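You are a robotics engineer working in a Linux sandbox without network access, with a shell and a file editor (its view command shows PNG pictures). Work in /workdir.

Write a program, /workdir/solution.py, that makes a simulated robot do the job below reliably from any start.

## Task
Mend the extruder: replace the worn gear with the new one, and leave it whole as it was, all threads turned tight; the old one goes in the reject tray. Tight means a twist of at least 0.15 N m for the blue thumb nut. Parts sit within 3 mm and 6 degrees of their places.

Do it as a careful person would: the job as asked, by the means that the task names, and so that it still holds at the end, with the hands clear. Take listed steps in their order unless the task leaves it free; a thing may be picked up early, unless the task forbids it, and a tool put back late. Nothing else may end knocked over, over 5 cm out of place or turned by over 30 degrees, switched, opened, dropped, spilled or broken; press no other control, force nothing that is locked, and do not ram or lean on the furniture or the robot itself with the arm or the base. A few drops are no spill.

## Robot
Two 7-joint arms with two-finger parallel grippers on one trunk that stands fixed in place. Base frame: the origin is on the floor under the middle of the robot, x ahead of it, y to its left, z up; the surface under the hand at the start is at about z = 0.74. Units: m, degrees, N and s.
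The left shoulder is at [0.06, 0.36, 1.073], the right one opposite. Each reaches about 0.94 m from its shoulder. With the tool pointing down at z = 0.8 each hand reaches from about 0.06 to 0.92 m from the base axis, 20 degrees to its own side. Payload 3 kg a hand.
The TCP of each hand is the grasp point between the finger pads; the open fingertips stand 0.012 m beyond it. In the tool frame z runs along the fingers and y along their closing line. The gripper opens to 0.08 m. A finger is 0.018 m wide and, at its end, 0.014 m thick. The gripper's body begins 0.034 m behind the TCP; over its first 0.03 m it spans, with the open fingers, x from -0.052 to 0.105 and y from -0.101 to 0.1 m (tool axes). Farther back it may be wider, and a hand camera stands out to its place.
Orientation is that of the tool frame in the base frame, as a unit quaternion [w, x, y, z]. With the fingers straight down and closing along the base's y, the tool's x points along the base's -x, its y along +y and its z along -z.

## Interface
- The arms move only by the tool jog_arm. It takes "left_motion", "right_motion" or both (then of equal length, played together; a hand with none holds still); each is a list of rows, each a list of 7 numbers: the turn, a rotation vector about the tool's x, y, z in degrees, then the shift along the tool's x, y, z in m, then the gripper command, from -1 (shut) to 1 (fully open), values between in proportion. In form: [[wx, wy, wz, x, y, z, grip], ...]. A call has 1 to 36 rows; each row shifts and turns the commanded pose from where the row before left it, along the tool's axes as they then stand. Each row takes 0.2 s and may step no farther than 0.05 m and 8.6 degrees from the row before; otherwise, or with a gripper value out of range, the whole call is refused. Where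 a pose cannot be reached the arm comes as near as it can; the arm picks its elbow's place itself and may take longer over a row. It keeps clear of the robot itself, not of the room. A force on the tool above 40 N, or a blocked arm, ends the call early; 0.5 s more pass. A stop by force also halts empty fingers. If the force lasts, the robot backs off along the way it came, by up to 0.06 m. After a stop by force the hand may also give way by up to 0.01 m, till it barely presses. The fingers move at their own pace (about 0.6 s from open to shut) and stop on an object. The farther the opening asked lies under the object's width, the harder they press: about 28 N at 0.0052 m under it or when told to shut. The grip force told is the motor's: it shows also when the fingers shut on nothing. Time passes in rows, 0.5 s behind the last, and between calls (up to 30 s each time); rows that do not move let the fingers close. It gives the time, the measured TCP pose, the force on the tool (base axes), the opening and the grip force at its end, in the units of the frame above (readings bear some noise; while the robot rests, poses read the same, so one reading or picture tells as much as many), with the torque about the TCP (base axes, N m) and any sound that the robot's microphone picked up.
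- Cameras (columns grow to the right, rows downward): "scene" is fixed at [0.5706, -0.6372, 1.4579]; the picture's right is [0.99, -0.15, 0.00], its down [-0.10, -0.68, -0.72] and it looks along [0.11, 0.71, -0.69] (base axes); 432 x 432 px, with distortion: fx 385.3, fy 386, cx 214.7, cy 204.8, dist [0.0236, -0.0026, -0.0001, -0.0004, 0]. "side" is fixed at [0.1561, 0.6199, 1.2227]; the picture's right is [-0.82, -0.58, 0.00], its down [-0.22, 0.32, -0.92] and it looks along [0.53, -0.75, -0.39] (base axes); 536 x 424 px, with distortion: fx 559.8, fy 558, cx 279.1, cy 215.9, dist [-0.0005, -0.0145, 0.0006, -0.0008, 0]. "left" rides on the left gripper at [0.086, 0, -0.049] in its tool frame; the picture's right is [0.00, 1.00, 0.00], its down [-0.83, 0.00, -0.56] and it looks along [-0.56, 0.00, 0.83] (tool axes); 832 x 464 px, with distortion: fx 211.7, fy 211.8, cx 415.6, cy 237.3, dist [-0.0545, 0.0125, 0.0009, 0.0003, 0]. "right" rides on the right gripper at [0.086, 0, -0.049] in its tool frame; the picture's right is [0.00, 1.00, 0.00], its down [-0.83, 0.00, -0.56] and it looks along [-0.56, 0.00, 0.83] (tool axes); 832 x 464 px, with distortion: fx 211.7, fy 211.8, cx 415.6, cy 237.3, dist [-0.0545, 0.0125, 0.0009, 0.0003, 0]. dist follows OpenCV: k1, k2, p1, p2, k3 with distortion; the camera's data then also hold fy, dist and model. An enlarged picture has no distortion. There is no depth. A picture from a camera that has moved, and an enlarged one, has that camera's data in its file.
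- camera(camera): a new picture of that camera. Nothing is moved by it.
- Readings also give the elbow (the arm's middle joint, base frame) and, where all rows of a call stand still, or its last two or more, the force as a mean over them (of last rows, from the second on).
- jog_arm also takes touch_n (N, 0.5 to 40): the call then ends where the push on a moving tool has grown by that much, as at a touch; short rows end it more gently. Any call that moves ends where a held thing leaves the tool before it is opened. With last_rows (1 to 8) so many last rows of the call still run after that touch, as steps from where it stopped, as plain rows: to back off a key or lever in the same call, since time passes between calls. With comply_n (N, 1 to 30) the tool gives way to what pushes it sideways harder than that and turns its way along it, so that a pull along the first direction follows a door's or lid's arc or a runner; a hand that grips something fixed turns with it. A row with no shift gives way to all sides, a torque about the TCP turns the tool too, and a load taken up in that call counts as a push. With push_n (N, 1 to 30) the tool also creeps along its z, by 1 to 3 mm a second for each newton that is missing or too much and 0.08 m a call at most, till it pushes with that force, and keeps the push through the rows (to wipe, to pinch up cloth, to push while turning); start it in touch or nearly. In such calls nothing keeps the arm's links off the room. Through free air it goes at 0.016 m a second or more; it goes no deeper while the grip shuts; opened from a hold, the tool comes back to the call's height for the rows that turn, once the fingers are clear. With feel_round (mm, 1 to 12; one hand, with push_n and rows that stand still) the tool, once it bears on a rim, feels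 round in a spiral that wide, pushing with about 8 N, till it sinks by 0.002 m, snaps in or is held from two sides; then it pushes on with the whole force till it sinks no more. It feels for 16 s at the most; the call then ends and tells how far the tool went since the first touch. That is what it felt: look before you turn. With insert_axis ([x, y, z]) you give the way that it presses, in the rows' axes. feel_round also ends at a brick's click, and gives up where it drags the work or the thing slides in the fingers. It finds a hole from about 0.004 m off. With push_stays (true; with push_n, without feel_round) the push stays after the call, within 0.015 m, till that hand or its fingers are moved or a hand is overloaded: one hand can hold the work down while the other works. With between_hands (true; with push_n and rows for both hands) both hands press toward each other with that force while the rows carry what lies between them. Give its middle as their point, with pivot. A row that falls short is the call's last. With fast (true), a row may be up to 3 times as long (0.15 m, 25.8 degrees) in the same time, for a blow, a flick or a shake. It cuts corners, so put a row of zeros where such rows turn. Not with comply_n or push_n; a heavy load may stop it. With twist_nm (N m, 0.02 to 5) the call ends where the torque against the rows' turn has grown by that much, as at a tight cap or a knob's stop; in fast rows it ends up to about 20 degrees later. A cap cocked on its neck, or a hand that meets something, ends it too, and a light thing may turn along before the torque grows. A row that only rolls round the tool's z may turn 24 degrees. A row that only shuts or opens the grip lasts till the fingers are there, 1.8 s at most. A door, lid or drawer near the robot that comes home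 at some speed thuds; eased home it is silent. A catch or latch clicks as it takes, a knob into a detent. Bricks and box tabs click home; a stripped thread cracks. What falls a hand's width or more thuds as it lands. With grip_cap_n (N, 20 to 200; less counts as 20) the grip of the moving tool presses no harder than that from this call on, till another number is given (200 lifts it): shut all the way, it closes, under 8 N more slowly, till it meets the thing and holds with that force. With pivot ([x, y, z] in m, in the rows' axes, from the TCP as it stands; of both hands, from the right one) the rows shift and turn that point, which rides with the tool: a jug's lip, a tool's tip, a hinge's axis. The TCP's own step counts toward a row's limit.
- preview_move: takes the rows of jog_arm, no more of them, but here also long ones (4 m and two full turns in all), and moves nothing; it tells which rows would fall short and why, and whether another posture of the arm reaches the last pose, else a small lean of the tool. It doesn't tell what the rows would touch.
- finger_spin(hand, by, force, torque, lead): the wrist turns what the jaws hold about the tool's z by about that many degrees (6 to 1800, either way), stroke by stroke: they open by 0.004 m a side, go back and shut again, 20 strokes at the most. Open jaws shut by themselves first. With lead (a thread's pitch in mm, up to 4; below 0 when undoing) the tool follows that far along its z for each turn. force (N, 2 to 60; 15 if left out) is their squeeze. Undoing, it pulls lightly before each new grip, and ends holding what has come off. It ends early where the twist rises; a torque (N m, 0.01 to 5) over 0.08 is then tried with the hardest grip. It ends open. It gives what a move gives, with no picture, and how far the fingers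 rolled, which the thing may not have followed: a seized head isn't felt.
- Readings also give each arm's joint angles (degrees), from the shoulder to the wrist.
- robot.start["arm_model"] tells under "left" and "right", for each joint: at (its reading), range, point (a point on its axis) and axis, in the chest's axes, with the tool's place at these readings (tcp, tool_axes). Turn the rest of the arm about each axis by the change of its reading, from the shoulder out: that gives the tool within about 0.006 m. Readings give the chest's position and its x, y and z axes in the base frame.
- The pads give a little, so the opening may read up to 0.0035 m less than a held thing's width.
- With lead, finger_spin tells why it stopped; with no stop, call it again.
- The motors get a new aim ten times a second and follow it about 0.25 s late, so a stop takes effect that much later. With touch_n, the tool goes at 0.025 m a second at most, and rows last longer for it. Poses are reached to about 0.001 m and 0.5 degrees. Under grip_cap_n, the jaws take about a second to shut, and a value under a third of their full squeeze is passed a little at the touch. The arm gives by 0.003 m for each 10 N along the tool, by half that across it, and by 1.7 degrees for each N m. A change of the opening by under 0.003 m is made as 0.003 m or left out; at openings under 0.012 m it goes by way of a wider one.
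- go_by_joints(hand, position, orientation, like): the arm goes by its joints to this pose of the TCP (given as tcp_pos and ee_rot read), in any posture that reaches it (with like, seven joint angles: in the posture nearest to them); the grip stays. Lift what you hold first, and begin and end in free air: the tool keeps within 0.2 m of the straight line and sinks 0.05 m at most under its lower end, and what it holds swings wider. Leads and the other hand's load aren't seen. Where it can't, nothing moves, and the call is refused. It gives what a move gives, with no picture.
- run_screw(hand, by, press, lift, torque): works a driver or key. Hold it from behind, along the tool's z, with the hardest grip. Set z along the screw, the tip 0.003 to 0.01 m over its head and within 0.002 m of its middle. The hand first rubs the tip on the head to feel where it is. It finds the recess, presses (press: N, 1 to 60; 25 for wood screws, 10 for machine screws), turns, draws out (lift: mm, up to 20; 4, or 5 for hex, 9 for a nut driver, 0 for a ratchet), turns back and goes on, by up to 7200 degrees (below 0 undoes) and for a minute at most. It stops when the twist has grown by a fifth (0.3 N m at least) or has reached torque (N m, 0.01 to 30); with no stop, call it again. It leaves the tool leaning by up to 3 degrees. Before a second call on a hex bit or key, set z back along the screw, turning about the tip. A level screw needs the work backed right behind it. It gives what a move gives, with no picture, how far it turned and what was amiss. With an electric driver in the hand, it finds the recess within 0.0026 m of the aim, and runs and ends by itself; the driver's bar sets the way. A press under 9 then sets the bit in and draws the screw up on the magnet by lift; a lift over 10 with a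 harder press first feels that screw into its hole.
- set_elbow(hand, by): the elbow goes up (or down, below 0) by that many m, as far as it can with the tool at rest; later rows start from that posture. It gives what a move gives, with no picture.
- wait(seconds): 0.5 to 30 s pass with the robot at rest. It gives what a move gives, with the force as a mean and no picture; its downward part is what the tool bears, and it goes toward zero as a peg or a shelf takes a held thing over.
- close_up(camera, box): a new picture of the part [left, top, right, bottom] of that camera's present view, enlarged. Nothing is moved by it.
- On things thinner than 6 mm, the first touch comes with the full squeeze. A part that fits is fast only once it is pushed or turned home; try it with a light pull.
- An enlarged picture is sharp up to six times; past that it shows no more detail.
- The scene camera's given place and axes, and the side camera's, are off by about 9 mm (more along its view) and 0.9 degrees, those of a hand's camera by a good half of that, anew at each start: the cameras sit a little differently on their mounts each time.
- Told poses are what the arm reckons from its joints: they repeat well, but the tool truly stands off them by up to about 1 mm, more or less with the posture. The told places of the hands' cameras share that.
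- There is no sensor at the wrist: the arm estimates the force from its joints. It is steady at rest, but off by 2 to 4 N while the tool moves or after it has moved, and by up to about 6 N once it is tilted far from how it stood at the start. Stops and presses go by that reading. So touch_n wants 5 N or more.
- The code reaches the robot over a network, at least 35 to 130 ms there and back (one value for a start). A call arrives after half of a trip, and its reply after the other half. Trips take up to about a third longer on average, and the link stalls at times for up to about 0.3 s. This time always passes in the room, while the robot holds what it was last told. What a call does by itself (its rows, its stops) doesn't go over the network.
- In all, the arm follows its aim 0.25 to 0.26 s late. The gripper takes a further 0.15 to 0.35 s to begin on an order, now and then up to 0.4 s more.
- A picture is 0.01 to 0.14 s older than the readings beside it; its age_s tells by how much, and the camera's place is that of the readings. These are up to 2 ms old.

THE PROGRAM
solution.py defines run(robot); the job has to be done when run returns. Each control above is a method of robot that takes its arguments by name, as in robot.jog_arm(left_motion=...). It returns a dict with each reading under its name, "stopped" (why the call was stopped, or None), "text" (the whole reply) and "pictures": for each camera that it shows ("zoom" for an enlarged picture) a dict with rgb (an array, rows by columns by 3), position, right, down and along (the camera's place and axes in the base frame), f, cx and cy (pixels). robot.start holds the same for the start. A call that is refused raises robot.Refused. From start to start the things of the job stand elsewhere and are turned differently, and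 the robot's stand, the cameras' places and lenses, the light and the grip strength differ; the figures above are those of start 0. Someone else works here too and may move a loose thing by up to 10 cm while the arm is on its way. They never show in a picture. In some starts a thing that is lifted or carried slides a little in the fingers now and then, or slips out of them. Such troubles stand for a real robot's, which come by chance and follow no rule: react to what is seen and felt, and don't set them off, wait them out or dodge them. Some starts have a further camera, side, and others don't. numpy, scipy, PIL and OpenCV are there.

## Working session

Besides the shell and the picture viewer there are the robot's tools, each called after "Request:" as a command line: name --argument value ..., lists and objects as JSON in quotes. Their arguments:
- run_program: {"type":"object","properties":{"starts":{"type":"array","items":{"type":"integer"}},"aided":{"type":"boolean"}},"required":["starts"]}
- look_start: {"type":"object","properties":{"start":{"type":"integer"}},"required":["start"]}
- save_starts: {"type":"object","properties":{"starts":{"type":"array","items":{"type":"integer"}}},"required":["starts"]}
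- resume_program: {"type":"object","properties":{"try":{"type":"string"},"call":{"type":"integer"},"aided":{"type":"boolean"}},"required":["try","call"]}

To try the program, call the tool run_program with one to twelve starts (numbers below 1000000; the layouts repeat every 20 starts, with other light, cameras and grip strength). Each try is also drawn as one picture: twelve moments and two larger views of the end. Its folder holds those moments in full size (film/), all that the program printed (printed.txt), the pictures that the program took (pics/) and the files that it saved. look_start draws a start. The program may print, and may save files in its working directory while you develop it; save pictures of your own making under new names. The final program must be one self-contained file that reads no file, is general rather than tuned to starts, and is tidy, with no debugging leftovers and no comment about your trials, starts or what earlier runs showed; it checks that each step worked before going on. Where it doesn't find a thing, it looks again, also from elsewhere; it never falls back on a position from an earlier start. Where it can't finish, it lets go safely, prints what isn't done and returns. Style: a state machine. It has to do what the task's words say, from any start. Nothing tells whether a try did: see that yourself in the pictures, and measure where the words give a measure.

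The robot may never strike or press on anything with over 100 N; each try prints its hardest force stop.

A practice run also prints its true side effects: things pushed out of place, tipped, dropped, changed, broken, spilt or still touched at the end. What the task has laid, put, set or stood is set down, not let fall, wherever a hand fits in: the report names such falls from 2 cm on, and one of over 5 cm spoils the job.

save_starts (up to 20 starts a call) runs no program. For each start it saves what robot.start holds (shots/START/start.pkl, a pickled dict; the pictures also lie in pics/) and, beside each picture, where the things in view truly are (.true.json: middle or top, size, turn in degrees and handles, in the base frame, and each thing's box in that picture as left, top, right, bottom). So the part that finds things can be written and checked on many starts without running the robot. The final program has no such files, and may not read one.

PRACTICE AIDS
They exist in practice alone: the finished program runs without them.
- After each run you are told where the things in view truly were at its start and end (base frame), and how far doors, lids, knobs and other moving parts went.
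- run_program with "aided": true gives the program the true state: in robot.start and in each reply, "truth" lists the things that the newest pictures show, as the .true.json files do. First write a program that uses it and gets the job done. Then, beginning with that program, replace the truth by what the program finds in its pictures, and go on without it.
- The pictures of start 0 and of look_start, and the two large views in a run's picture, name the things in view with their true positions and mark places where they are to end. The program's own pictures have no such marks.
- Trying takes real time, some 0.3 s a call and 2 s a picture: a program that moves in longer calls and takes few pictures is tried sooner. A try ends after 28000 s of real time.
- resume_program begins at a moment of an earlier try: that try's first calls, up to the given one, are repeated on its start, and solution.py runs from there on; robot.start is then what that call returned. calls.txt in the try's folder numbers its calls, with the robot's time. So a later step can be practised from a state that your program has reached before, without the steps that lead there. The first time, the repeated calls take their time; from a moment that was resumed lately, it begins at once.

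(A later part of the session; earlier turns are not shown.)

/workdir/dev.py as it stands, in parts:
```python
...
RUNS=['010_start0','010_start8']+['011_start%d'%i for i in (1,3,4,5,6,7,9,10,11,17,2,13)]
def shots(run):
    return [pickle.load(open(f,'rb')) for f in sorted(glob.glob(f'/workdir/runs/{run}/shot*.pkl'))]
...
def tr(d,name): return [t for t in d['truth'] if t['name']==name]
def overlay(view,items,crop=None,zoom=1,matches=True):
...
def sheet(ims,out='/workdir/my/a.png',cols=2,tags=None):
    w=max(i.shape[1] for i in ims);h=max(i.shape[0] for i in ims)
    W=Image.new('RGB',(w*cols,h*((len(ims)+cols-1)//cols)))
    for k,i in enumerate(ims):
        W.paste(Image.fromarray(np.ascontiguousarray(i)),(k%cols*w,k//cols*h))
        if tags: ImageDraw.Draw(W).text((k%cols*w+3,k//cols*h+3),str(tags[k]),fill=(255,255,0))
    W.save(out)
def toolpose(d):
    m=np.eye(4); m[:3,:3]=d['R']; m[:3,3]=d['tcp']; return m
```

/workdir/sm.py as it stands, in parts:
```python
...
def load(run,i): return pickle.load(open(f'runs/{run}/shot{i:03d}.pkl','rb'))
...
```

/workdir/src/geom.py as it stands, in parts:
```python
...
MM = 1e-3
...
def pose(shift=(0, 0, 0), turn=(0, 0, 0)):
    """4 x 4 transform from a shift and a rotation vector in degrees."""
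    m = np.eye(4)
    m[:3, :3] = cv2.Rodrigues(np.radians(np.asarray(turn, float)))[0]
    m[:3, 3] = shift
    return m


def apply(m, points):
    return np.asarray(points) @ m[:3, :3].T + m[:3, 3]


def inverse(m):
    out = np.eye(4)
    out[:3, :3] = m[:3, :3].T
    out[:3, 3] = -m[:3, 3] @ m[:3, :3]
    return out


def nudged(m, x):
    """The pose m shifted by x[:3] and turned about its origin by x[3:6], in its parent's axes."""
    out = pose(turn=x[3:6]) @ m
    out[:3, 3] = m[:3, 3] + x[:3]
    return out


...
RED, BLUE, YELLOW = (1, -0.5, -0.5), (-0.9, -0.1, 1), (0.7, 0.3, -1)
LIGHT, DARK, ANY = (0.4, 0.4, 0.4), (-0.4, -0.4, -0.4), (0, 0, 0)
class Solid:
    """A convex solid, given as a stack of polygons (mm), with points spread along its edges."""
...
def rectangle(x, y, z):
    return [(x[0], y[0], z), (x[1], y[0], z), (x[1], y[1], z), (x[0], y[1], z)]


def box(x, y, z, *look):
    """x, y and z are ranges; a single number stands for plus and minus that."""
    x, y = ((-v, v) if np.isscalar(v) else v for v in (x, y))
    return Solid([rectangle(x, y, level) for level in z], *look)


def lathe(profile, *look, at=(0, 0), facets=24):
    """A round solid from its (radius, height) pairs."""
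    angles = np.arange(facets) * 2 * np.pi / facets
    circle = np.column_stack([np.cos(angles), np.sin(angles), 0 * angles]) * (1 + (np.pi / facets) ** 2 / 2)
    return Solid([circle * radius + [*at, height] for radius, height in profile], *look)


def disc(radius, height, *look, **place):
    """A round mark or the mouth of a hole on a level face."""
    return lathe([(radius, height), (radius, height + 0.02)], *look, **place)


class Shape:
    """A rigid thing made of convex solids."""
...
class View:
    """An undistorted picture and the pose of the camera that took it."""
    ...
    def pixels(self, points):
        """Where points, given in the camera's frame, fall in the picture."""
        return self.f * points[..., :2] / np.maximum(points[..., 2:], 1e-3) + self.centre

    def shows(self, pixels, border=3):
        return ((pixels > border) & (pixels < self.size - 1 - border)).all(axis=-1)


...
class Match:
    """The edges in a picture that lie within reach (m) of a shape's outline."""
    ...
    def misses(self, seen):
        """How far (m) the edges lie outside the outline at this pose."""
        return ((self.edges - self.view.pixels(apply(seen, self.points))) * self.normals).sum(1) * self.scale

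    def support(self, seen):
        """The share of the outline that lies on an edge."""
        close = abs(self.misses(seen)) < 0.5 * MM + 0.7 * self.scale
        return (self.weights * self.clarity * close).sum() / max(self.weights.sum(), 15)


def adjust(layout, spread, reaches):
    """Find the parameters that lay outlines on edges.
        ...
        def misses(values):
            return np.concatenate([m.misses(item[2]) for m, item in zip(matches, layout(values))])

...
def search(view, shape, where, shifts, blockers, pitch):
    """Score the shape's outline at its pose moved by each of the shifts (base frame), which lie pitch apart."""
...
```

View /workdir/my/a.png

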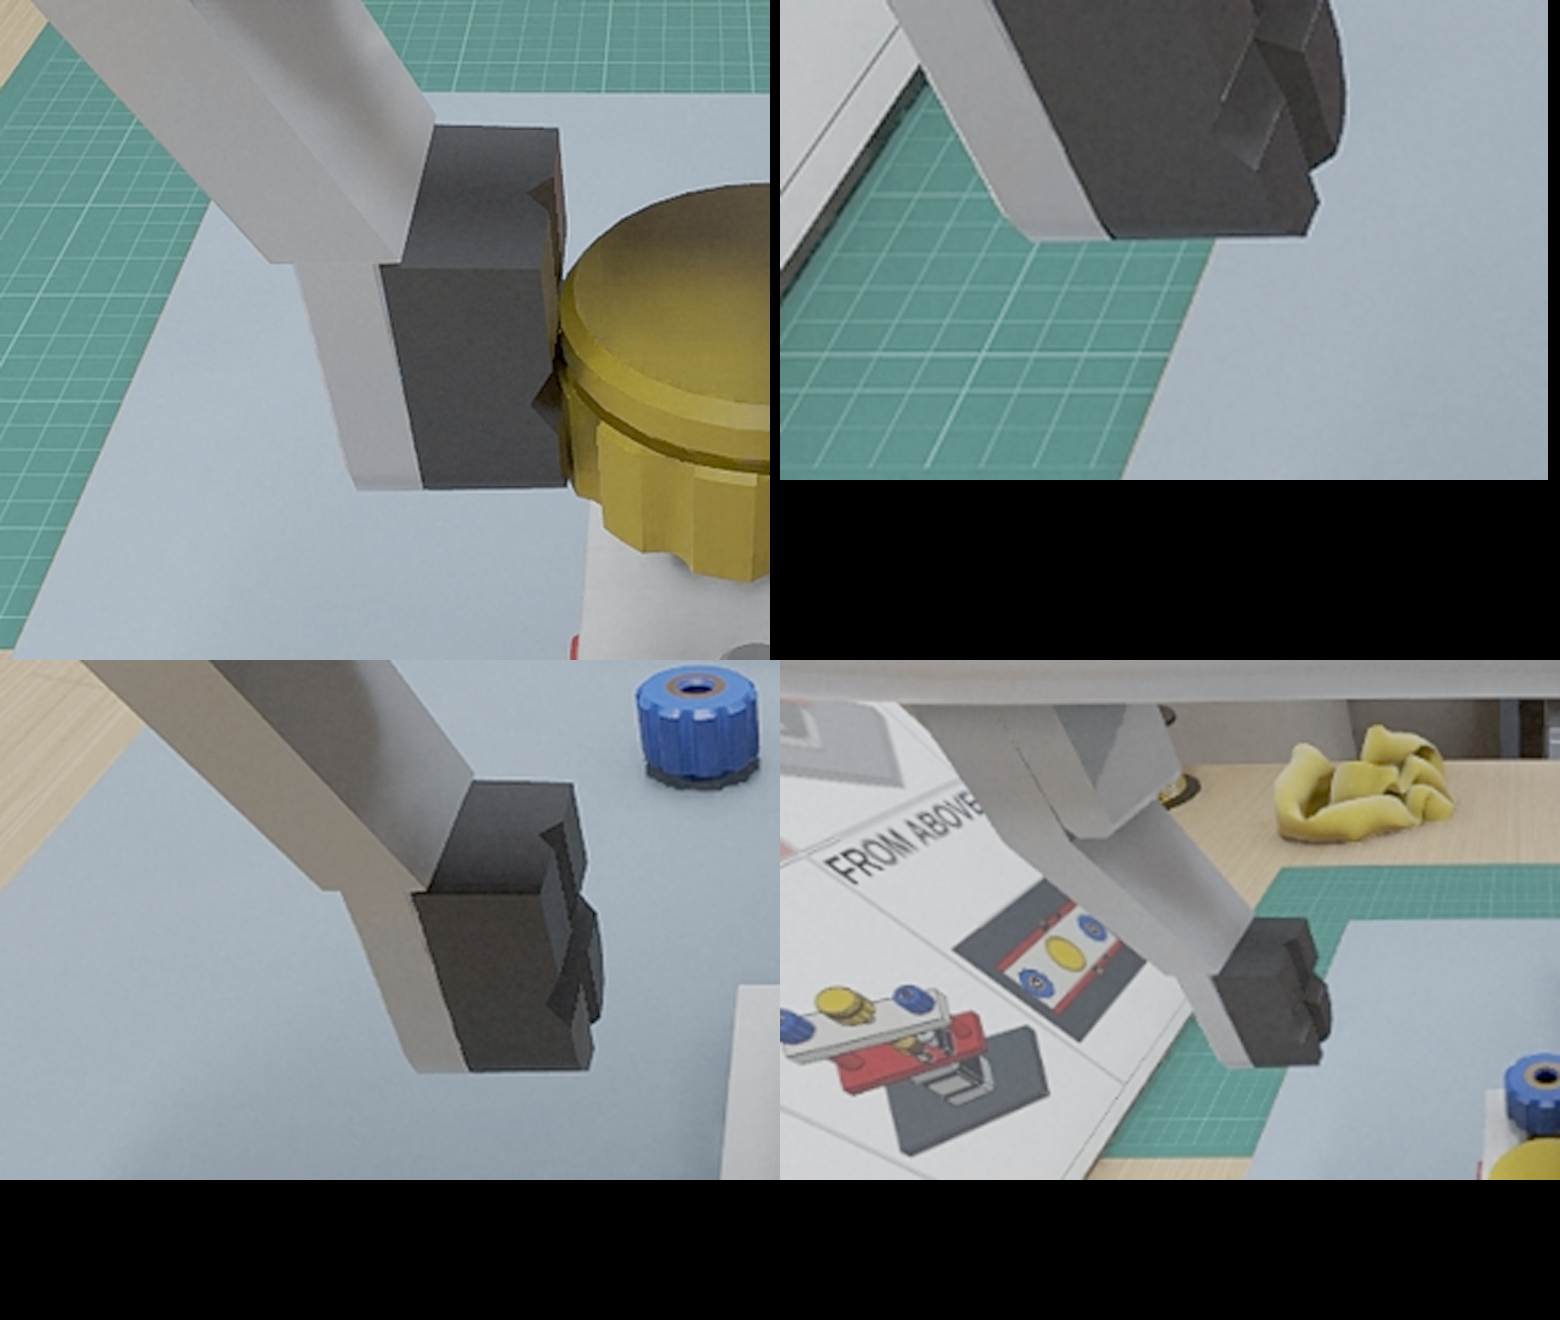

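```bash
cd /workdir; cat > pmodel.py <<'E'
from dev import *
D0=dict(bx=45,by=70,bz=6,px=22.5,py=60,pz0=48,pz1=54,postr=7,sy=46,studr=3,studz=93.5,shr=4,shz=103,
 kx0=16,kx1=23,ky=4,kz=61,fr=2,fx=29,fz=57.5,idr=8,idy=-17.5,idz=61,barx=22,bary0=-35,bary1=-29,barz=60,
 cx=18,cy=58,ch=8,chole=4.5,cend=3.7,
 nr=11.6,nh=14,nh1=12.8,nr1=10,nring=6,nringz=14,nz0=0,wr=14.9,wr0=14.6,wh=14,wh1=13,wr1=14,wz0=0,
 gr0=9,gh0=5.5,gr=8.7,gh=16,gh1=15.3,gr1=8.2,gbore=4.2,gz0=0,br=11,bh=7,bso=9.5,bsi=6.3,
 padx=9,pady=10,padz0=-8,padz1=12,back=14,orr0=9,oh0=5.5,orr=8.7,oh=16,obore=4.2)
def fitting(D,s):
    so=lathe([(D['fr'],D['kx1']),(D['fr'],D['fx'])],YELLOW,facets=12)
    r=so.corners.reshape(2,12,3)/MM
    return Solid(apply(pose((0,0,D['fz']),(0,90*s,0)),r),YELLOW)
def body(D):
    L=[box(D['bx'],D['by'],(0,D['bz']),DARK,0.5),box(21,21,(D['bz'],D['pz0']),ANY,0),box(D['px'],D['py'],(D['pz0'],D['pz1']),RED),
       lathe([(D['shr'],D['pz1']),(D['shr'],D['shz']-1.2),(D['shr']-1.2,D['shz'])],ANY,2,facets=16),
       lathe([(D['idr'],D['pz1']),(D['idr'],D['idz'])],ANY,0,at=(0,D['idy']),facets=12),
       box(D['barx'],(D['bary0'],D['bary1']),(D['pz1'],D['barz']),ANY,0)]
    for s in (1,-1):
        L+=[lathe([(D['postr'],D['pz1']),(D['postr'],78)],ANY,0,at=(0,s*D['sy']),facets=12),
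            lathe([(D['studr'],78),(D['studr'],D['studz']-1),(D['studr']-1,D['studz'])],ANY,1,at=(0,s*D['sy']),facets=12),
            box(sorted((s*D['kx0'],s*D['kx1'])),D['ky'],(D['pz1'],D['kz']),ANY,0),fitting(D,s)]
    return Shape(*L)
def cover(D): return Shape(box(D['cx'],D['cy'],(0,D['ch']),ANY),disc(D['chole'],D['ch'],ANY,facets=16),*[disc(D['cend'],D['ch'],ANY,at=(0,s*D['sy']),facets=16) for s in (1,-1)])
def nut(D): return Shape(lathe([(D['nr'],D['nz0']),(D['nr'],D['nh1']),(D['nr1'],D['nh'])],BLUE,0.5),disc(D['nring'],max(D['nringz'],0),YELLOW,2))
def wheel(D): return Shape(lathe([(D['wr0'],D['wz0']),(D['wr'],D['wh1']),(D['wr1'],D['wh'])],YELLOW))
def gear(D): return Shape(lathe([(D['gr0'],D['gz0']),(D['gr0'],D['gh0'])],YELLOW),lathe([(D['gr'],D['gh0']),(D['gr'],D['gh1']),(D['gr1'],D['gh'])],YELLOW),disc(D['gbore'],D['gh'],ANY,0.5))
def worn(D): return Shape(lathe([(D['orr0'],0),(D['orr0'],D['oh0'])],BLUE),lathe([(D['orr'],D['oh0']),(D['orr'],D['oh']-0.7),(D['orr']-0.5,D['oh'])],ANY),disc(D['obore'],D['oh'],DARK,0.5))
def bearing(D): return Shape(lathe([(D['br']-.4,0),(D['br'],.4),(D['br'],D['bh']-.4),(D['br']-.4,D['bh'])],ANY),disc(D['bso'],D['bh'],DARK),disc(D['bsi'],D['bh']+0.02,LIGHT))
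def fingers(D,opening):
    h=opening/2/MM; L=[]
    for s in (1,-1):
        Y=lambda a,b:sorted((s*(h+a),s*(h+b)))
        L+=[box(D['padx'],Y(1,D['pady']),(D['padz0'],D['padz1']),DARK),
            box(D['padx']+0.5,Y(-0.3,2.5),(D['padz0']-0.5,D['padz1']+0.5),ANY,0),
            box(D['padx']-0.1,Y(D['pady'],D['back']),(D['padz0'],D['padz1']),ANY,0),
            Solid([rectangle((-9,9),Y(24,36),-34),rectangle((-9,9),Y(8,16),D['padz0'])],ANY,0)]
    L.append(box((-32,32),101,(-90,-34),ANY,0))
    return Shape(*L)
SEAT=dict(gear=54,worn=54,bearing=70,cover=78,wheel=93,nut=86)
NAMES={'new gear':'gear','worn gear':'worn','ball bearing':'bearing','extruder cover':'cover','feed wheel':'wheel','blue thumb nut':'nut'}
def shapes(D): return dict(body=body(D),cover=cover(D),nut=nut(D),wheel=wheel(D),gear=gear(D),worn=worn(D),bearing=bearing(D))
def assembled(S,E,parts=('worn','bearing','cover','wheel','n+','n-')):
    out=[(S['body'],E)]
    for p in parts:
        if p[0]=='n': out.append((S['nut'],E@pose((0,0.046 if p=='n+' else -0.046,0.086))))
        else: out.append((S[p],E@pose((0,0,SEAT[p]*MM))))
    return out
def items(view,cam,things,extra=()):
    b=inverse(cam); T=[(s,b@p) for s,p in things]; X=[(s,b@p) for s,p in extra]
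    return [(view,s,p,T[:i]+T[i+1:]+X) for i,(s,p) in enumerate(T)]
def ext_truth(d):
    t=tr(d,'extruder body')[0]; return pose((*t['centre'][:2],0.748),(0,0,t['yaw']+90))
def grid(r,p,dims=2):
    a=np.arange(-r,r+p/2,p); z=a if dims==3 else [0]
    return np.stack(np.meshgrid(a,a,z,indexing='ij'),-1).reshape(-1,3)
E
cat > t2.py <<'E'
from pmodel import *
import time
D=dict(D0); S=shapes(D); F=fingers(D,0.08)
cal={}
for run in RUNS:
    t0=time.time()
    C=[d for d in shots(run) if d['tag']=='cal']; E=ext_truth(C[0]); V=[View(d) for d in C]
    th=assembled(S,E); g=grid(0.014,0.002,3); offs=[]
    for v,d in zip(V,C):
        sc=sum(search(v,s,p,g,th[:i]+th[i+1:]+[(F,toolpose(d))],0.002) for i,(s,p) in enumerate(th) if i in(0,3,4,5,6))
        offs.append(-v.told[:3,:3].T@g[sc.argmax()])
    C0=pose(np.median(offs,0))
    def layout(x):
        return sum([items(v,v.told@nudged(C0,x),th,[(F,toolpose(d))]) for v,d in zip(V,C)],[])
    x,sup=adjust(layout,[.005]*3+[1]*3,[.004,.003,.002,.001,.001])
    cal[run]=nudged(C0,x)
    print(run,np.std(offs,0)*1e3,cal[run][:3,3]*1e3,x[3:],np.reshape(sup,(4,-1)).mean(0),round(time.time()-t0,1))
    if run=='011_start9':
        L=layout(x); sheet([overlay(v,[i[1:] for i in L if i[0] is v]) for v in V])
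pickle.dump(cal,open('my/cal.pkl','wb'))
E
python3 t2.py
```

```text
010_start0 [0.53 0.58 0.87] [3.03 2.11 6.13] [-0.38 -0.4  -0.17] [0.54 0.   0.   0.94 0.7  0.67 0.91] 1.8
010_start8 [0.52 0.68 0.46] [-1.28 -0.43 -5.77] [-0.73 -0.72  0.02] [0.66 0.   0.   0.9  0.66 0.48 0.9 ] 1.8
011_start1 [0.72 0.28 1.35] [ 2.45 -0.36 -8.21] [ 0.15 -0.45  0.07] [0.54 0.   0.   0.96 0.77 0.94 0.94] 1.3
011_start3 [0.2  0.75 1.53] [ 0.31 -8.34 -0.03] [-0.51 -0.22  0.1 ] [0.56 0.   0.   0.96 0.76 0.99 0.93] 1.9
011_start4 [0.79 0.52 1.08] [-3.67 -4.55  2.23] [ 0.02 -0.32 -0.12] [0.46 0.   0.   0.73 0.65 0.82 0.69] 1.8
011_start5 [0.74 0.66 1.32] [ 2.27  2.72 -6.55] [-0.11 -0.46  0.55] [0.63 0.   0.   0.87 0.58 0.38 0.86] 1.5
011_start6 [0.84 0.32 1.82] [-1.87  1.19  1.21] [-0.49 -0.32  0.28] [0.56 0.   0.   0.95 0.74 0.7  1.  ] 1.7
011_start7 [0.32 0.76 0.98] [ -2.53  -3.14 -12.02] [-0.42 -0.33 -0.22] [0.59 0.   0.   0.97 0.77 0.99 0.99] 1.7
011_start9 [0.12 0.68 0.99] [5.61 1.47 4.61] [-0.66  0.11  0.05] [0.62 0.   0.   0.97 0.75 0.97 0.99] 1.7
011_start10 [0.57 0.3  1.1 ] [-3.08 -3.33 -2.95] [-0.32 -0.36 -0.02] [0.65 0.   0.   0.93 0.73 0.75 0.98] 1.9
011_start11 [0.64 0.24 1.14] [-2.43  2.52  0.2 ] [ 0.69 -0.49  0.01] [0.59 0.   0.   0.95 0.78 1.   0.98] 1.7
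011_start17 [0.01 0.48 0.72] [ 0.09 -0.53 -2.62] [-0.77 -0.1  -0.12] [0.54 0.   0.   0.92 0.73 0.88 0.97] 1.5
011_start2 [0.21 0.22 1.14] [ 0.16  0.09 -3.57] [0.13 0.38 0.37] [0.56 0.   0.   0.9  0.64 0.86 0.86] 1.3
011_start13 [0.11 0.45 1.82] [-1.32 -0.81  2.72] [-0.63 -0.18 -0.4 ] [0.51 0.   0.   0.97 0.74 0.98 0.99] 1.9
```

View /workdir/my/a.png

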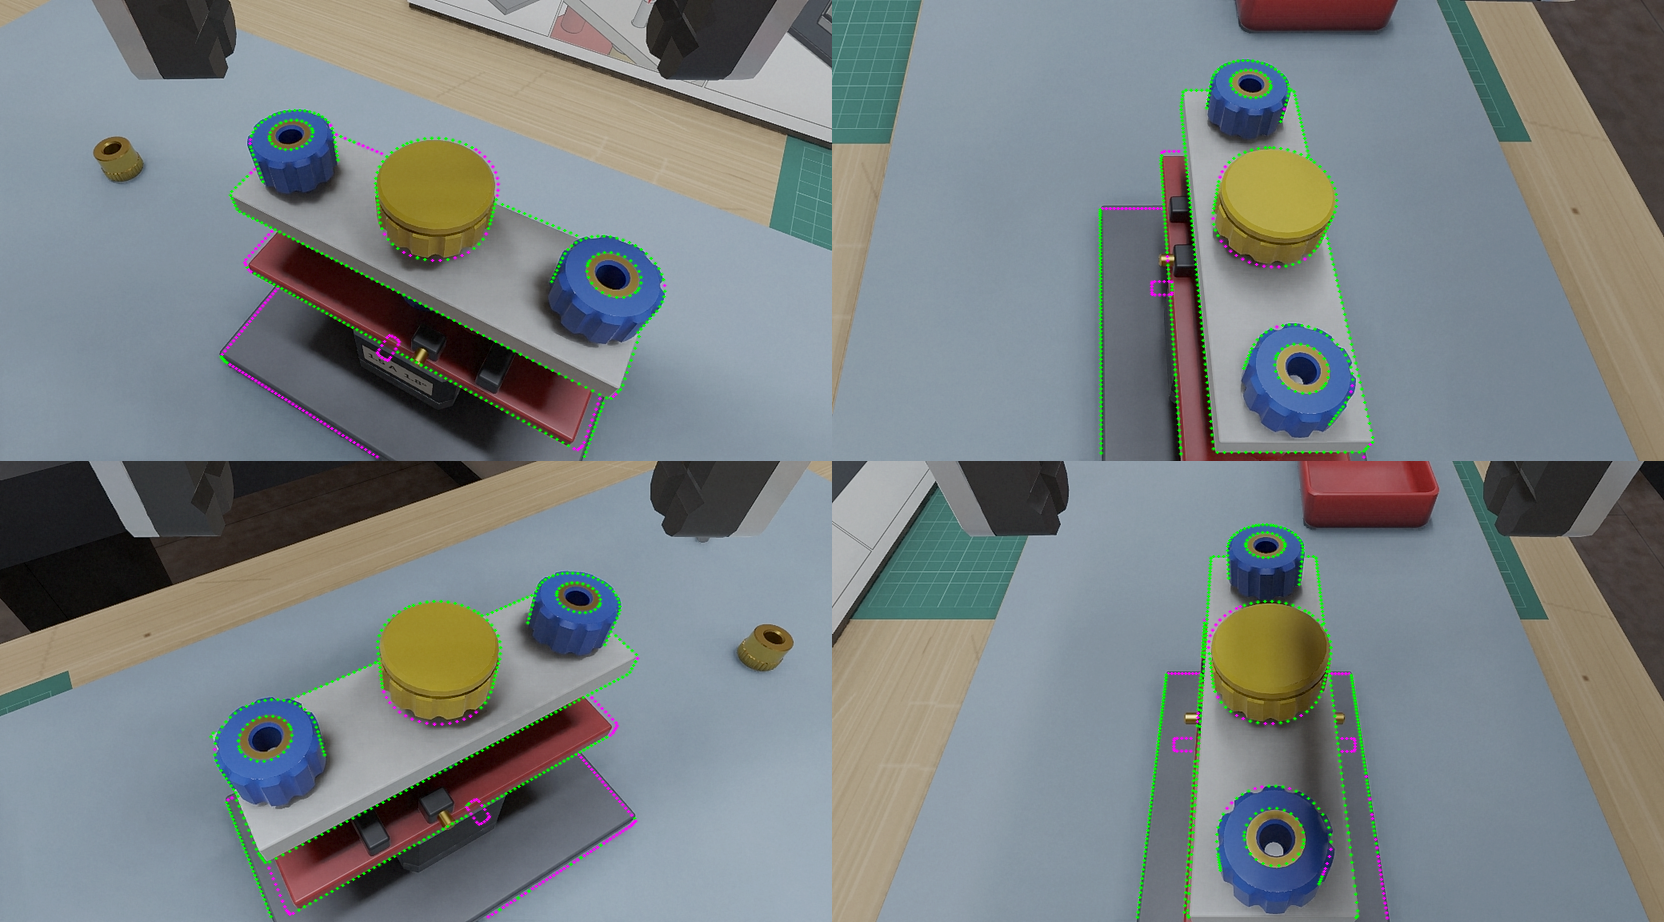

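```bash
cd /workdir; python3 - <<'E'
import re
s=open('pmodel.py').read()
s=s.replace("py=60,","py=58,fy=-9,").replace("pose((0,0,D['fz']),(0,90*s,0))","pose((0,D['fy'],D['fz']),(0,90*s,0))")
s=s.replace("D['ky'],(D['pz1']","(D['fy']-D['ky'],D['fy']+D['ky']),(D['pz1']")
open('pmodel.py','w').write(s)
E
cat > bundle.py <<'E'
from pmodel import *
import scipy.sparse as sp, scipy.sparse.linalg as spl, os, json
D=dict(D0)
if os.path.exists('my/D.json'): D.update(json.load(open('my/D.json')))
cal=pickle.load(open('my/cal.pkl','rb'))
FIX={'postr','kx0','kx1','ky','kz','idr','idy','idz','barx','bary0','bary1','barz','back','sy'}
K=[k for k in D if k not in FIX]
H=dict(gear=16,worn=16,bearing=7,cover=8,wheel=14,nut=14)
obs=[]; spread=[0.002/MM]*len(K)
def new(s):
    i=len(spread); spread.extend(s); return i
mi={}
for run in RUNS:
    mi[run]=new([.003]*3+[.7]*3)
    for d in shots(run):
        if d['hand']!='left' or 'dist' in d or not tr(d,'extruder body') and 'p'!=d['tag'][0]: continue
        tool=toolpose(d); th=[]; ok=True
        for t in d['truth']:
            c=np.array(t.get('centre',[0,0,0]))
            if t['name']=='extruder body':
                exact=d['tag']=='cal'
                if t['tilt']: ok=False
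                th.append(('body',ext_truth(d),[1e-5,1e-5,1e-6,1e-3,1e-3,1e-2] if exact else [4e-4,4e-4,1e-6,1e-3,1e-3,.4]))
            elif t['name'] in NAMES:
                n=NAMES[t['name']]; z=c[2]-H[n]*MM/2
                held=np.linalg.norm(c-d['tcp'])<0.02
                lv=[0.748,0.752,0.748+SEAT[n]*MM]; l=min(lv,key=lambda a:abs(a-z))
                if t['tilt']>3 or (not held and abs(l-z)>0.0011): ok=False
                yaw=t['yaw']+90 if n=='cover' else 0
                if held: th.append((n,pose((c[0],c[1],z),(0,0,yaw)),[5e-4]*3+[1,1,.5]))
                else: th.append((n,pose((c[0],c[1],l),(0,0,yaw)),[4e-4,4e-4,1e-6,1e-3,1e-3,.5]))
        if not ok: continue
        v=View(d); rgb=d['rgb']; v.rgb=rgb
        keep=[]
        for n,p,s in th:
            q=apply(inverse(v.told),p[:3,3])
            if v.shows(v.pixels(q),-100) and (q[2]<0.26): keep.append((n,p,new(s)))
        obs.append(dict(run=run,v=v,th=keep,tool=tool,op=d['opening'],ai=new([4e-4]*3+[.1]*3),tag=d['tag']))
spread=np.array(spread); X=np.zeros(len(spread)); print(len(obs),len(X))
M0=pose((0.086,0,-0.049))@np.array([[0,-.827,-.5622,0],[1,0,0,0],[0,-.5622,.827,0],[0,0,0,1]])
M0[:3,:3]=Rotation.from_matrix(M0[:3,:3]).as_matrix()
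for it,reach in enumerate([float(a) for a in sys.argv[1:]]):
    Dc={**D,**{k:D[k]+X[i] for i,k in enumerate(K)}}; S=shapes(Dc)
    dP={n:{} for n in S}
    for i,k in enumerate(K):
        for n,s in shapes({**Dc,k:Dc[k]+1e-6}).items():
            g=(s.points-S[n].points)/1e-6
            if abs(g).max()>1e-6: dP[n][i]=g
    A=sp.diags(1/spread**2).tolil(); A=sp.csr_matrix(A); b=X/spread**2; stats={}
    rows=[];cols=[];vals=[]
    for o in obs:
        v=o['v']; keep=v.rgb; v.rgb=keep.astype(np.float32); m=mi[o['run']]; a=o['ai']
        F=fingers(Dc,o['op']); dF={}
        for k in ('padx','pady','padz0','padz1'): dF[K.index(k)]=(fingers({**Dc,k:Dc[k]+1e-6},o['op']).points-F.points)/1e-6
        def seen(X,j):
            C=nudged(cal[o['run']],X[m:m+6])
            if j<0: return inverse(M0@C)
            n,p,i=o['th'][j]; return inverse(nudged(v.told@C,X[a:a+6]))@nudged(p,X[i:i+6])
        T=[(S[n],seen(X,j)) for j,(n,p,i) in enumerate(o['th'])]+[(F,seen(X,-1))]
        for j in list(range(len(o['th'])))+([-1] if o['op']>0.079 or o['tag'][0]=='p' else []):
            n=o['th'][j][0] if j>=0 else 'fingers'; shape,s0=T[j]
            M=Match(v,shape,s0,[t for t in T if t is not T[j]],reach if j>=0 else 1.5*reach)
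            if len(M.index)<10: continue
            r=M.misses(s0); idx=list(range(m,m+6))+(list(range(a,a+6))+list(range(o['th'][j][2],o['th'][j][2]+6)) if j>=0 else []); J=[]
            for i in idx:
                Y=X.copy(); h=1e-3*max(spread[i],1e-4); Y[i]+=h; J.append((M.misses(seen(Y,j))-r)/h)
            P=M.points
            for i,g in (dP[n] if j>=0 else dF).items():
                M.points=P+g[M.index]*1e-3; J.append((M.misses(s0)-r)/1e-3); idx.append(i)
            M.points=P; J=np.array(J).T
            w=M.weights*M.clarity/(0.6*MM+M.scale)**2/(1+(r/(0.15*MM+0.3*M.scale+0.3*reach))**2)**2
            Hs=(J.T*w)@J; idx=np.array(idx); rows.append(np.repeat(idx,len(idx))); cols.append(np.tile(idx,len(idx))); vals.append(Hs.ravel()); b[idx]+=(J.T*w)@r
            stats.setdefault(n,[]).append(M.support(s0))
        v.rgb=keep
    A=A+sp.csr_matrix((np.concatenate(vals),(np.concatenate(rows),np.concatenate(cols))),A.shape)
    Sd=sp.diags(spread); X-=spread*spl.spsolve((Sd@A@Sd).tocsc(),spread*b)
    print(it,{n:round(np.median(s),2) for n,s in stats.items()},flush=True)
Dc={**D,**{k:D[k]+X[i] for i,k in enumerate(K)}}
print({k:round(float(Dc[k]),2) for k in K}); json.dump(Dc,open('my/D.json','w'))
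for run in RUNS: cal[run]=nudged(cal[run],X[mi[run]:mi[run]+6])
pickle.dump(cal,open('my/cal.pkl','wb'))
ae=np.array([X[o['ai']:o['ai']+6] for o in obs]); print('arm err',ae[:,:3].std(0)*1e3,ae[:,:3].mean(0)*1e3,ae[:,3:].std(0))
E
time python3 bundle.py .003 .002 .002 .001 .001 .0007 .0007
```

```text
387 11022
0 {'cover': np.float64(0.9), 'nut': np.float64(0.8), 'wheel': np.float64(0.61), 'body': np.float64(0.68), 'fingers': np.float64(0.25), 'gear': np.float64(0.6), 'bearing': np.float64(0.84), 'worn': np.float64(0.81)}
1 {'cover': np.float64(0.98), 'nut': np.float64(0.98), 'wheel': np.float64(0.97), 'body': np.float64(0.97), 'fingers': np.float64(0.53), 'gear': np.float64(0.84), 'bearing': np.float64(0.93), 'worn': np.float64(0.98)}
2 {'cover': np.float64(0.98), 'nut': np.float64(0.98), 'wheel': np.float64(0.98), 'body': np.float64(0.98), 'fingers': np.float64(0.91), 'gear': np.float64(0.88), 'bearing': np.float64(0.95), 'worn': np.float64(1.0)}
3 {'cover': np.float64(0.99), 'nut': np.float64(0.98), 'wheel': np.float64(0.98), 'body': np.float64(0.99), 'fingers': np.float64(1.0), 'gear': np.float64(0.75), 'bearing': np.float64(0.97), 'worn': np.float64(1.0)}
4 {'cover': np.float64(0.99), 'nut': np.float64(0.98), 'wheel': np.float64(0.98), 'body': np.float64(0.99), 'fingers': np.float64(1.0), 'gear': np.float64(0.87), 'bearing': np.float64(0.96), 'worn': np.float64(1.0)}
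5 {'cover': np.float64(0.99), 'nut': np.float64(0.98), 'wheel': np.float64(0.98), 'body': np.float64(0.99), 'fingers': np.float64(1.0), 'gear': np.float64(0.87), 'bearing': np.float64(0.97), 'worn': np.float64(1.0)}
6 {'cover': np.float64(0.99), 'nut': np.float64(0.97), 'wheel': np.float64(0.98), 'body': np.float64(0.99), 'fingers': np.float64(1.0), 'gear': np.float64(0.87), 'bearing': np.float64(0.96), 'worn': np.float64(1.0)}
{'bx': 44.84, 'by': 69.82, 'bz': 8.74, 'px': 22.88, 'py': 57.63, 'fy': -9.85, 'pz0': 48.87, 'pz1': 54.01, 'studr': 2.95, 'studz': 91.56, 'shr': 3.72, 'shz': 103.16, 'fr': 1.65, 'fx': 26.24, 'fz': 58.58, 'cx': 17.85, 'cy': 57.86, 'ch': 7.8, 'chole': 4.67, 'cend': 3.63, 'nr': 11.78, 'nh': 14.27, 'nh1': 12.98, 'nr1': 9.71, 'nring': 5.9, 'nringz': 14.22, 'nz0': 2.94, 'wr': 14.42, 'wr0': 14.9, 'wh': 14.06, 'wh1': 12.9, 'wr1': 13.43, 'wz0': 2.23, 'gr0': 9.54, 'gh0': 5.86, 'gr': 8.88, 'gh': 15.46, 'gh1': 15.68, 'gr1': 8.2, 'gbore': 4.08, 'gz0': 1.55, 'br': 10.78, 'bh': 7.24, 'bso': 9.19, 'bsi': 6.21, 'padx': 8.54, 'pady': 9.41, 'padz0': -6.14, 'padz1': 9.25, 'orr0': 9.55, 'oh0': 7.41, 'orr': 8.97, 'oh': 16.25, 'obore': 5.05}
arm err [0.16 0.18 0.16] [-0.01 -0.04 -0.  ] [0.03 0.03 0.02]
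real	1m16.681s
user	1m12.103s
sys	0m4.731s
```

```bash
cd /workdir; python3 - <<'E'
import json
s=open('pmodel.py').read()
s=s.replace("(D['gr'],D['gh1']),(D['gr1'],D['gh'])","(D['gr'],D['gh']-0.6),(D['gr']-0.6,D['gh'])")
open('pmodel.py','w').write(s)
D=json.load(open('my/D.json')); D.update(gh=16,gz0=0,gh0=7,obore=4.2); D.pop('gh1'); D.pop('gr1'); json.dump(D,open('my/D.json','w'))
E
python3 bundle.py .001 .001 .0007 .0007 | tail -2
cat > t3.py <<'E'
from pmodel import *
import json
D=json.load(open('my/D.json')); S=shapes(D); cal=pickle.load(open('my/cal.pkl','rb'))
H=dict(gear=16,worn=16,bearing=7,cover=8,wheel=14,nut=14)
ims=[];tags=[]
run=sys.argv[1]; seen=set()
for d in shots(run):
    k=d['tag'].split(' ',1)
    if k[0] not in('before','pick') or d['tag'] in seen: continue
    seen.add(d['tag'])
    n=NAMES[k[1]]; v=View(d,cal[run]); t=min(tr(d,k[1]),key=lambda t:np.linalg.norm(t['centre']-d['tcp'])); c=np.array(t['centre'])
    P=pose(c-[0,0,H[n]/2e3],(0,0,t['yaw']+90 if n=='cover' else 0)); b=inverse(v.camera); F=(fingers(D,d['opening']),b@toolpose(d))
    x,sup=adjust(lambda x:[(v,S[n],b@nudged(P,x),[F])],[.002,.002,.002,3,3,2 if n=='cover' else 0],[.002,.001,.0007])
    print(d['tag'],x[:3]*1e3,x[3:],sup,t['tilt'])
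    q=v.pixels(apply(b,c)); h=v.f*(0.022 if n!='cover' else 0.07)/apply(b,c)[2]; z=200/h
    ims.append(overlay(v,[(S[n],b@nudged(P,x),[F]),(*F,[])],[q[0]-h,q[1]-h,q[0]+h,q[1]+h],z)); tags.append(d['tag'])
sheet(ims,cols=4,tags=tags)
E
python3 t3.py 011_start9
```

```text
{'bx': 44.83, 'by': 69.83, 'bz': 8.74, 'px': 22.87, 'py': 57.64, 'fy': -9.88, 'pz0': 49.04, 'pz1': 54.02, 'studr': 2.95, 'studz': 91.57, 'shr': 3.72, 'shz': 103.14, 'fr': 1.64, 'fx': 26.24, 'fz': 58.55, 'cx': 17.85, 'cy': 57.87, 'ch': 7.79, 'chole': 4.68, 'cend': 3.63, 'nr': 11.77, 'nh': 14.22, 'nh1': 12.96, 'nr1': 9.74, 'nring': 5.9, 'nringz': 14.22, 'nz0': 2.98, 'wr': 14.41, 'wr0': 14.88, 'wh': 14.04, 'wh1': 12.88, 'wr1': 13.44, 'wz0': 2.2, 'gr0': 9.51, 'gh0': 6.46, 'gr': 8.99, 'gh': 15.85, 'gh1': 15.3, 'gr1': 8.2, 'gbore': 4.11, 'gz0': 1.38, 'br': 10.78, 'bh': 7.25, 'bso': 9.18, 'bsi': 6.21, 'padx': 8.57, 'pady': 9.39, 'padz0': -6.09, 'padz1': 9.25, 'orr0': 9.54, 'oh0': 7.44, 'orr': 8.97, 'oh': 16.3, 'obore': 5.03}
arm err [0.14 0.16 0.14] [-0.01 -0.03 -0.  ] [0.03 0.02 0.02]
pick new gear [-0.03  0.6   0.41] [-1.78  0.16  0.  ] [np.float64(0.9710144927536232)] 0
before new gear [-0.47  0.32 -0.13] [-0.89  0.11  0.  ] [np.float64(0.8277275957303527)] 0
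pick ball bearing [-0.5   0.05  0.3 ] [-0.34 -0.05  0.  ] [np.float64(0.9442728718064286)] 0
before ball bearing [-0.35  0.28 -0.39] [-0.05 -0.32  0.  ] [np.float64(0.9560439560439561)] 1
pick extruder cover [-0.7   0.17  0.28] [-0.08 -0.08 -0.18] [np.float64(0.9843348276936229)] 0
before extruder cover [ 0.35 -0.11 -0.28] [ 0.11  0.16 -0.1 ] [np.float64(0.9693933635123988)] 0
pick blue thumb nut [0.31 0.35 0.56] [-0.17  0.12  0.  ] [np.float64(0.9686314837242078)] 0
before blue thumb nut [-0.53 -0.23  0.44] [-0.17  0.06  0.  ] [np.float64(0.9729721468358324)] 0
pick feed wheel [-0.77 -0.25  0.4 ] [-0.16 -0.2   0.  ] [np.float64(0.8935051947373214)] 0
before feed wheel [-0.82  0.21 -0.68] [0.11 0.36 0.  ] [np.float64(0.75)] 1
```

View /workdir/my/a.png

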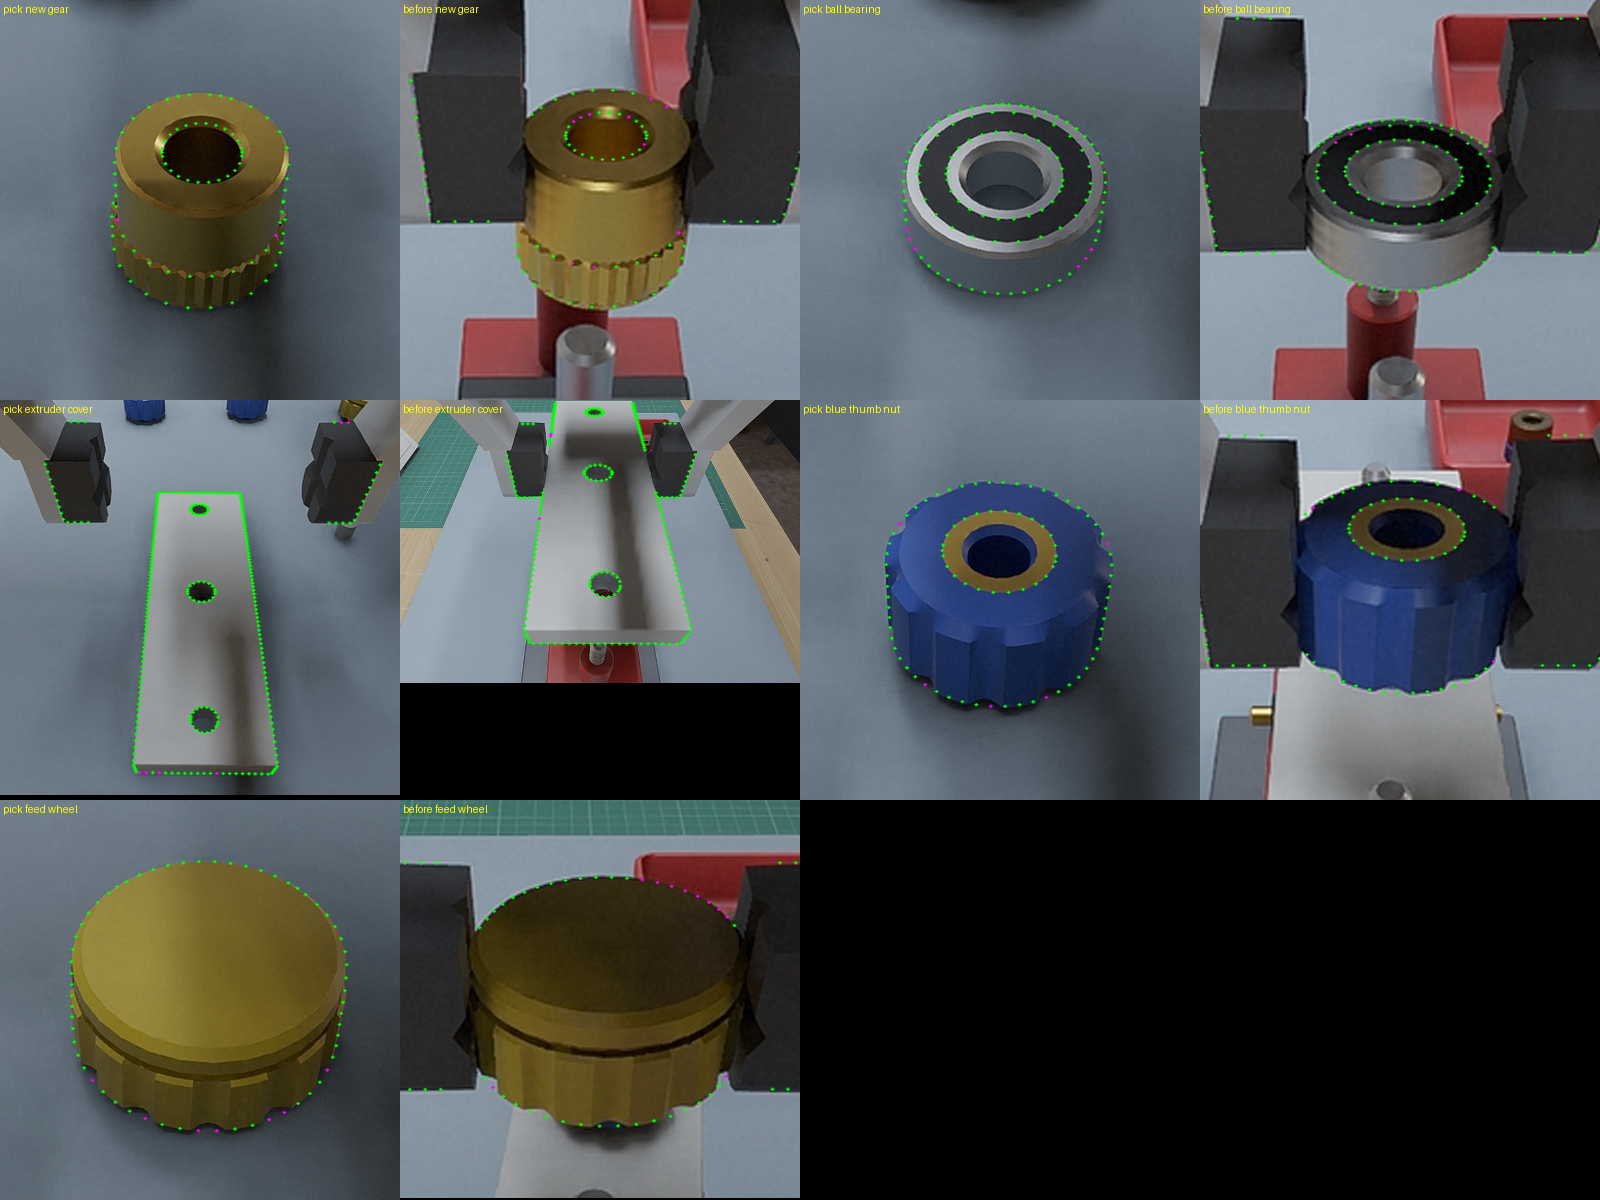

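```bash
cd /workdir; df -h . | tail -1; python3 - <<'E'
from dev import *
s=pickle.load(open('shots/0/start.pkl','rb'))
print(s.keys())
for h in ('left','right'):
    m=s['arm_model'][h]; print(h,type(m),m.keys() if isinstance(m,dict) else '')
    J=m['joints'] if 'joints' in m else m
    print([ (j['at'],j['range']) for j in J])
P=[]
for i in range(20):
    s=pickle.load(open(f'shots/{i}/start.pkl','rb')); P.append(s['left_tcp_pos']+s['right_tcp_pos']+[s['left_joint angles'][6],s['right_joint angles'][6]])
print(np.min(P,0),np.max(P,0))
for run in RUNS[:5]:
    for h in ('left','right'):
        o=np.array([(inverse(toolpose(d))@View(d).told)[:3,3]*1e3 for d in shots(run) if d['hand']==h]); print(run,h,o.mean(0),o.std(0))
print([ (t['name'],t.get('size')) for t in shots(RUNS[0])[0]['truth']])
E
ls runs/011_start9/pics | head -4; cat runs/011_start9/pics/*001*.json | head -c 600; tail -3 runs/011_start9/calls.txt | cut -c1-200; grep -E "^(more|open|roll|first)" runs/011_start9/printed.txt | cut -c1-150 | head -16
```

```text
/dev/vda        252G  2.4G   79G   3% /
dict_keys(['stopped', 'text', 'time_s', 'left_tcp_pos', 'left_ee_rot', 'left_wrist_force', 'left_moment', 'left_opening', 'left_finger_force', 'left_joint angles', 'left_elbow', 'right_tcp_pos', 'right_ee_rot', 'right_wrist_force', 'right_moment', 'right_opening', 'right_finger_force', 'right_joint angles', 'right_elbow', 'chest position', 'chest axes', 'pictures', 'arm_model'])
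left <class 'dict'> dict_keys(['at', 'range', 'point', 'axis', 'slides', 'tcp', 'tool_axes'])
000_left.json
000_left.png
000_right.json
000_right.png
318 494.3 s jog_arm
319 495.5 s jog_arm
320 495.6 s close_up
first t 299.7 [0.5348 0.1968 0.8517] [150.3   0.3   0.1] F [-0.1, 4.1, -0.1] M [-0.3, 0.31, -0.03] op 0.0226 39.9 stop  ['stops so far: 1, the hardest
roll t 307.2 [0.5349 0.1967 0.8516] [149.7   0.2   0.3] F [1.0, 3.3, 1.3] M [-0.33, 0.43, 0.07] op 0.023 39.5 stop  ['stops so far: 1, the hardest at 
roll t 315.4 [0.535  0.1966 0.8505] [150.1   0.2   0.2] F [2.5, 2.4, 0.2] M [-0.35, 0.25, 0.0] op 0.0226 40.0 stop  ['stops so far: 1, the hardest at 
roll t 323.3 [0.5358 0.1966 0.8493] [149.5   0.2   0.2] F [2.4, 3.4, -0.1] M [-0.27, 0.26, 0.02] op 0.0229 40.5 stop  ['stops so far: 1, the hardest a
roll t 331.6 [0.5354 0.1966 0.8486] [149.9   0.3   0.3] F [1.1, 2.2, -1.1] M [0.0, 0.03, 0.18] op 0.0229 40.1 stop  ['stops so far: 1, the hardest at 
roll t 339.5 [0.5352 0.1967 0.8469] [149.7   0.3   0.2] F [1.8, 2.5, 0.8] M [-0.35, 0.32, 0.1] op 0.0227 39.8 stop  ['stops so far: 1, the hardest at 
roll t 347.6 [0.536  0.1964 0.8459] [149.5   0.1   0. ] F [3.1, 3.8, -0.5] M [-0.23, 0.2, 0.03] op 0.0231 40.0 stop  ['stops so far: 1, the hardest at
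roll t 355.8 [0.5358 0.1982 0.8455] [-83.7   0.2   0.1] F [5.0, 2.3, 0.7] M [0.06, 0.2, 0.25] op 0.0227 39.8 stop stopped in row 8 (left hand): the to
more t 356.8 [0.5357 0.1987 0.8455] [-89.4   0.2  -0. ] F [1.4, 2.0, -0.3] M [0.03, -0.09, 0.16] op 0.0227 40.1 stop  ['stops so far: 1, the hardest a
more t 357.8 [0.5361 0.1989 0.8458] [-94.9   0.2   0.2] F [2.3, 5.5, -0.2] M [0.01, 0.49, 0.13] op 0.0227 40.1 stop  ['stops so far: 1, the hardest at
more t 358.8 [0.5364 0.1991 0.8457] [-100.9    0.1    0.2] F [5.9, 4.5, 0.0] M [-0.31, 0.31, 0.14] op 0.0227 40.2 stop  ['stops so far: 1, the hardest
more t 359.8 [0.5366 0.1993 0.8457] [-106.7   -0.     0.2] F [5.3, 5.9, 0.3] M [0.06, 0.44, 0.36] op 0.0227 40.2 stop  ['stops so far: 1, the hardest 
open t 361.6 [0.5363 0.1994 0.8457] [-106.7    0.1    0.1] F [2.4, 2.5, -1.2] M [-0.23, 0.29, 0.07] op 0.0337 0.0 stop  ['stops so far: 1, the hardest
first t 379.1 [0.5343 0.1073 0.8514] [149.9   0.1  -0.2] F [0.1, -0.8, 0.4] M [-0.04, 0.37, 0.06] op 0.0226 40.2 stop  ['stops so far: 1, the hardest 
roll t 387.4 [0.5334 0.1084 0.8505] [149.7  -0.1  -0.1] F [-0.8, -0.7, -0.5] M [-0.22, 0.3, 0.11] op 0.023 39.3 stop  ['stops so far: 1, the hardest a
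roll t 396.0 [0.5331 0.1075 0.8492] [149.9   0.   -0.1] F [-3.8, -1.4, 3.0] M [-0.34, 0.12, 0.15] op 0.0228 40.5 stop  ['stops so far: 1, the hardest Traceback (most recent call last):
  File "<stdin>", line 7, in <module>
TypeError: string indices must be integers, not 'str'
cat: 'runs/011_start9/pics/*001*.json': No such file or directory
```

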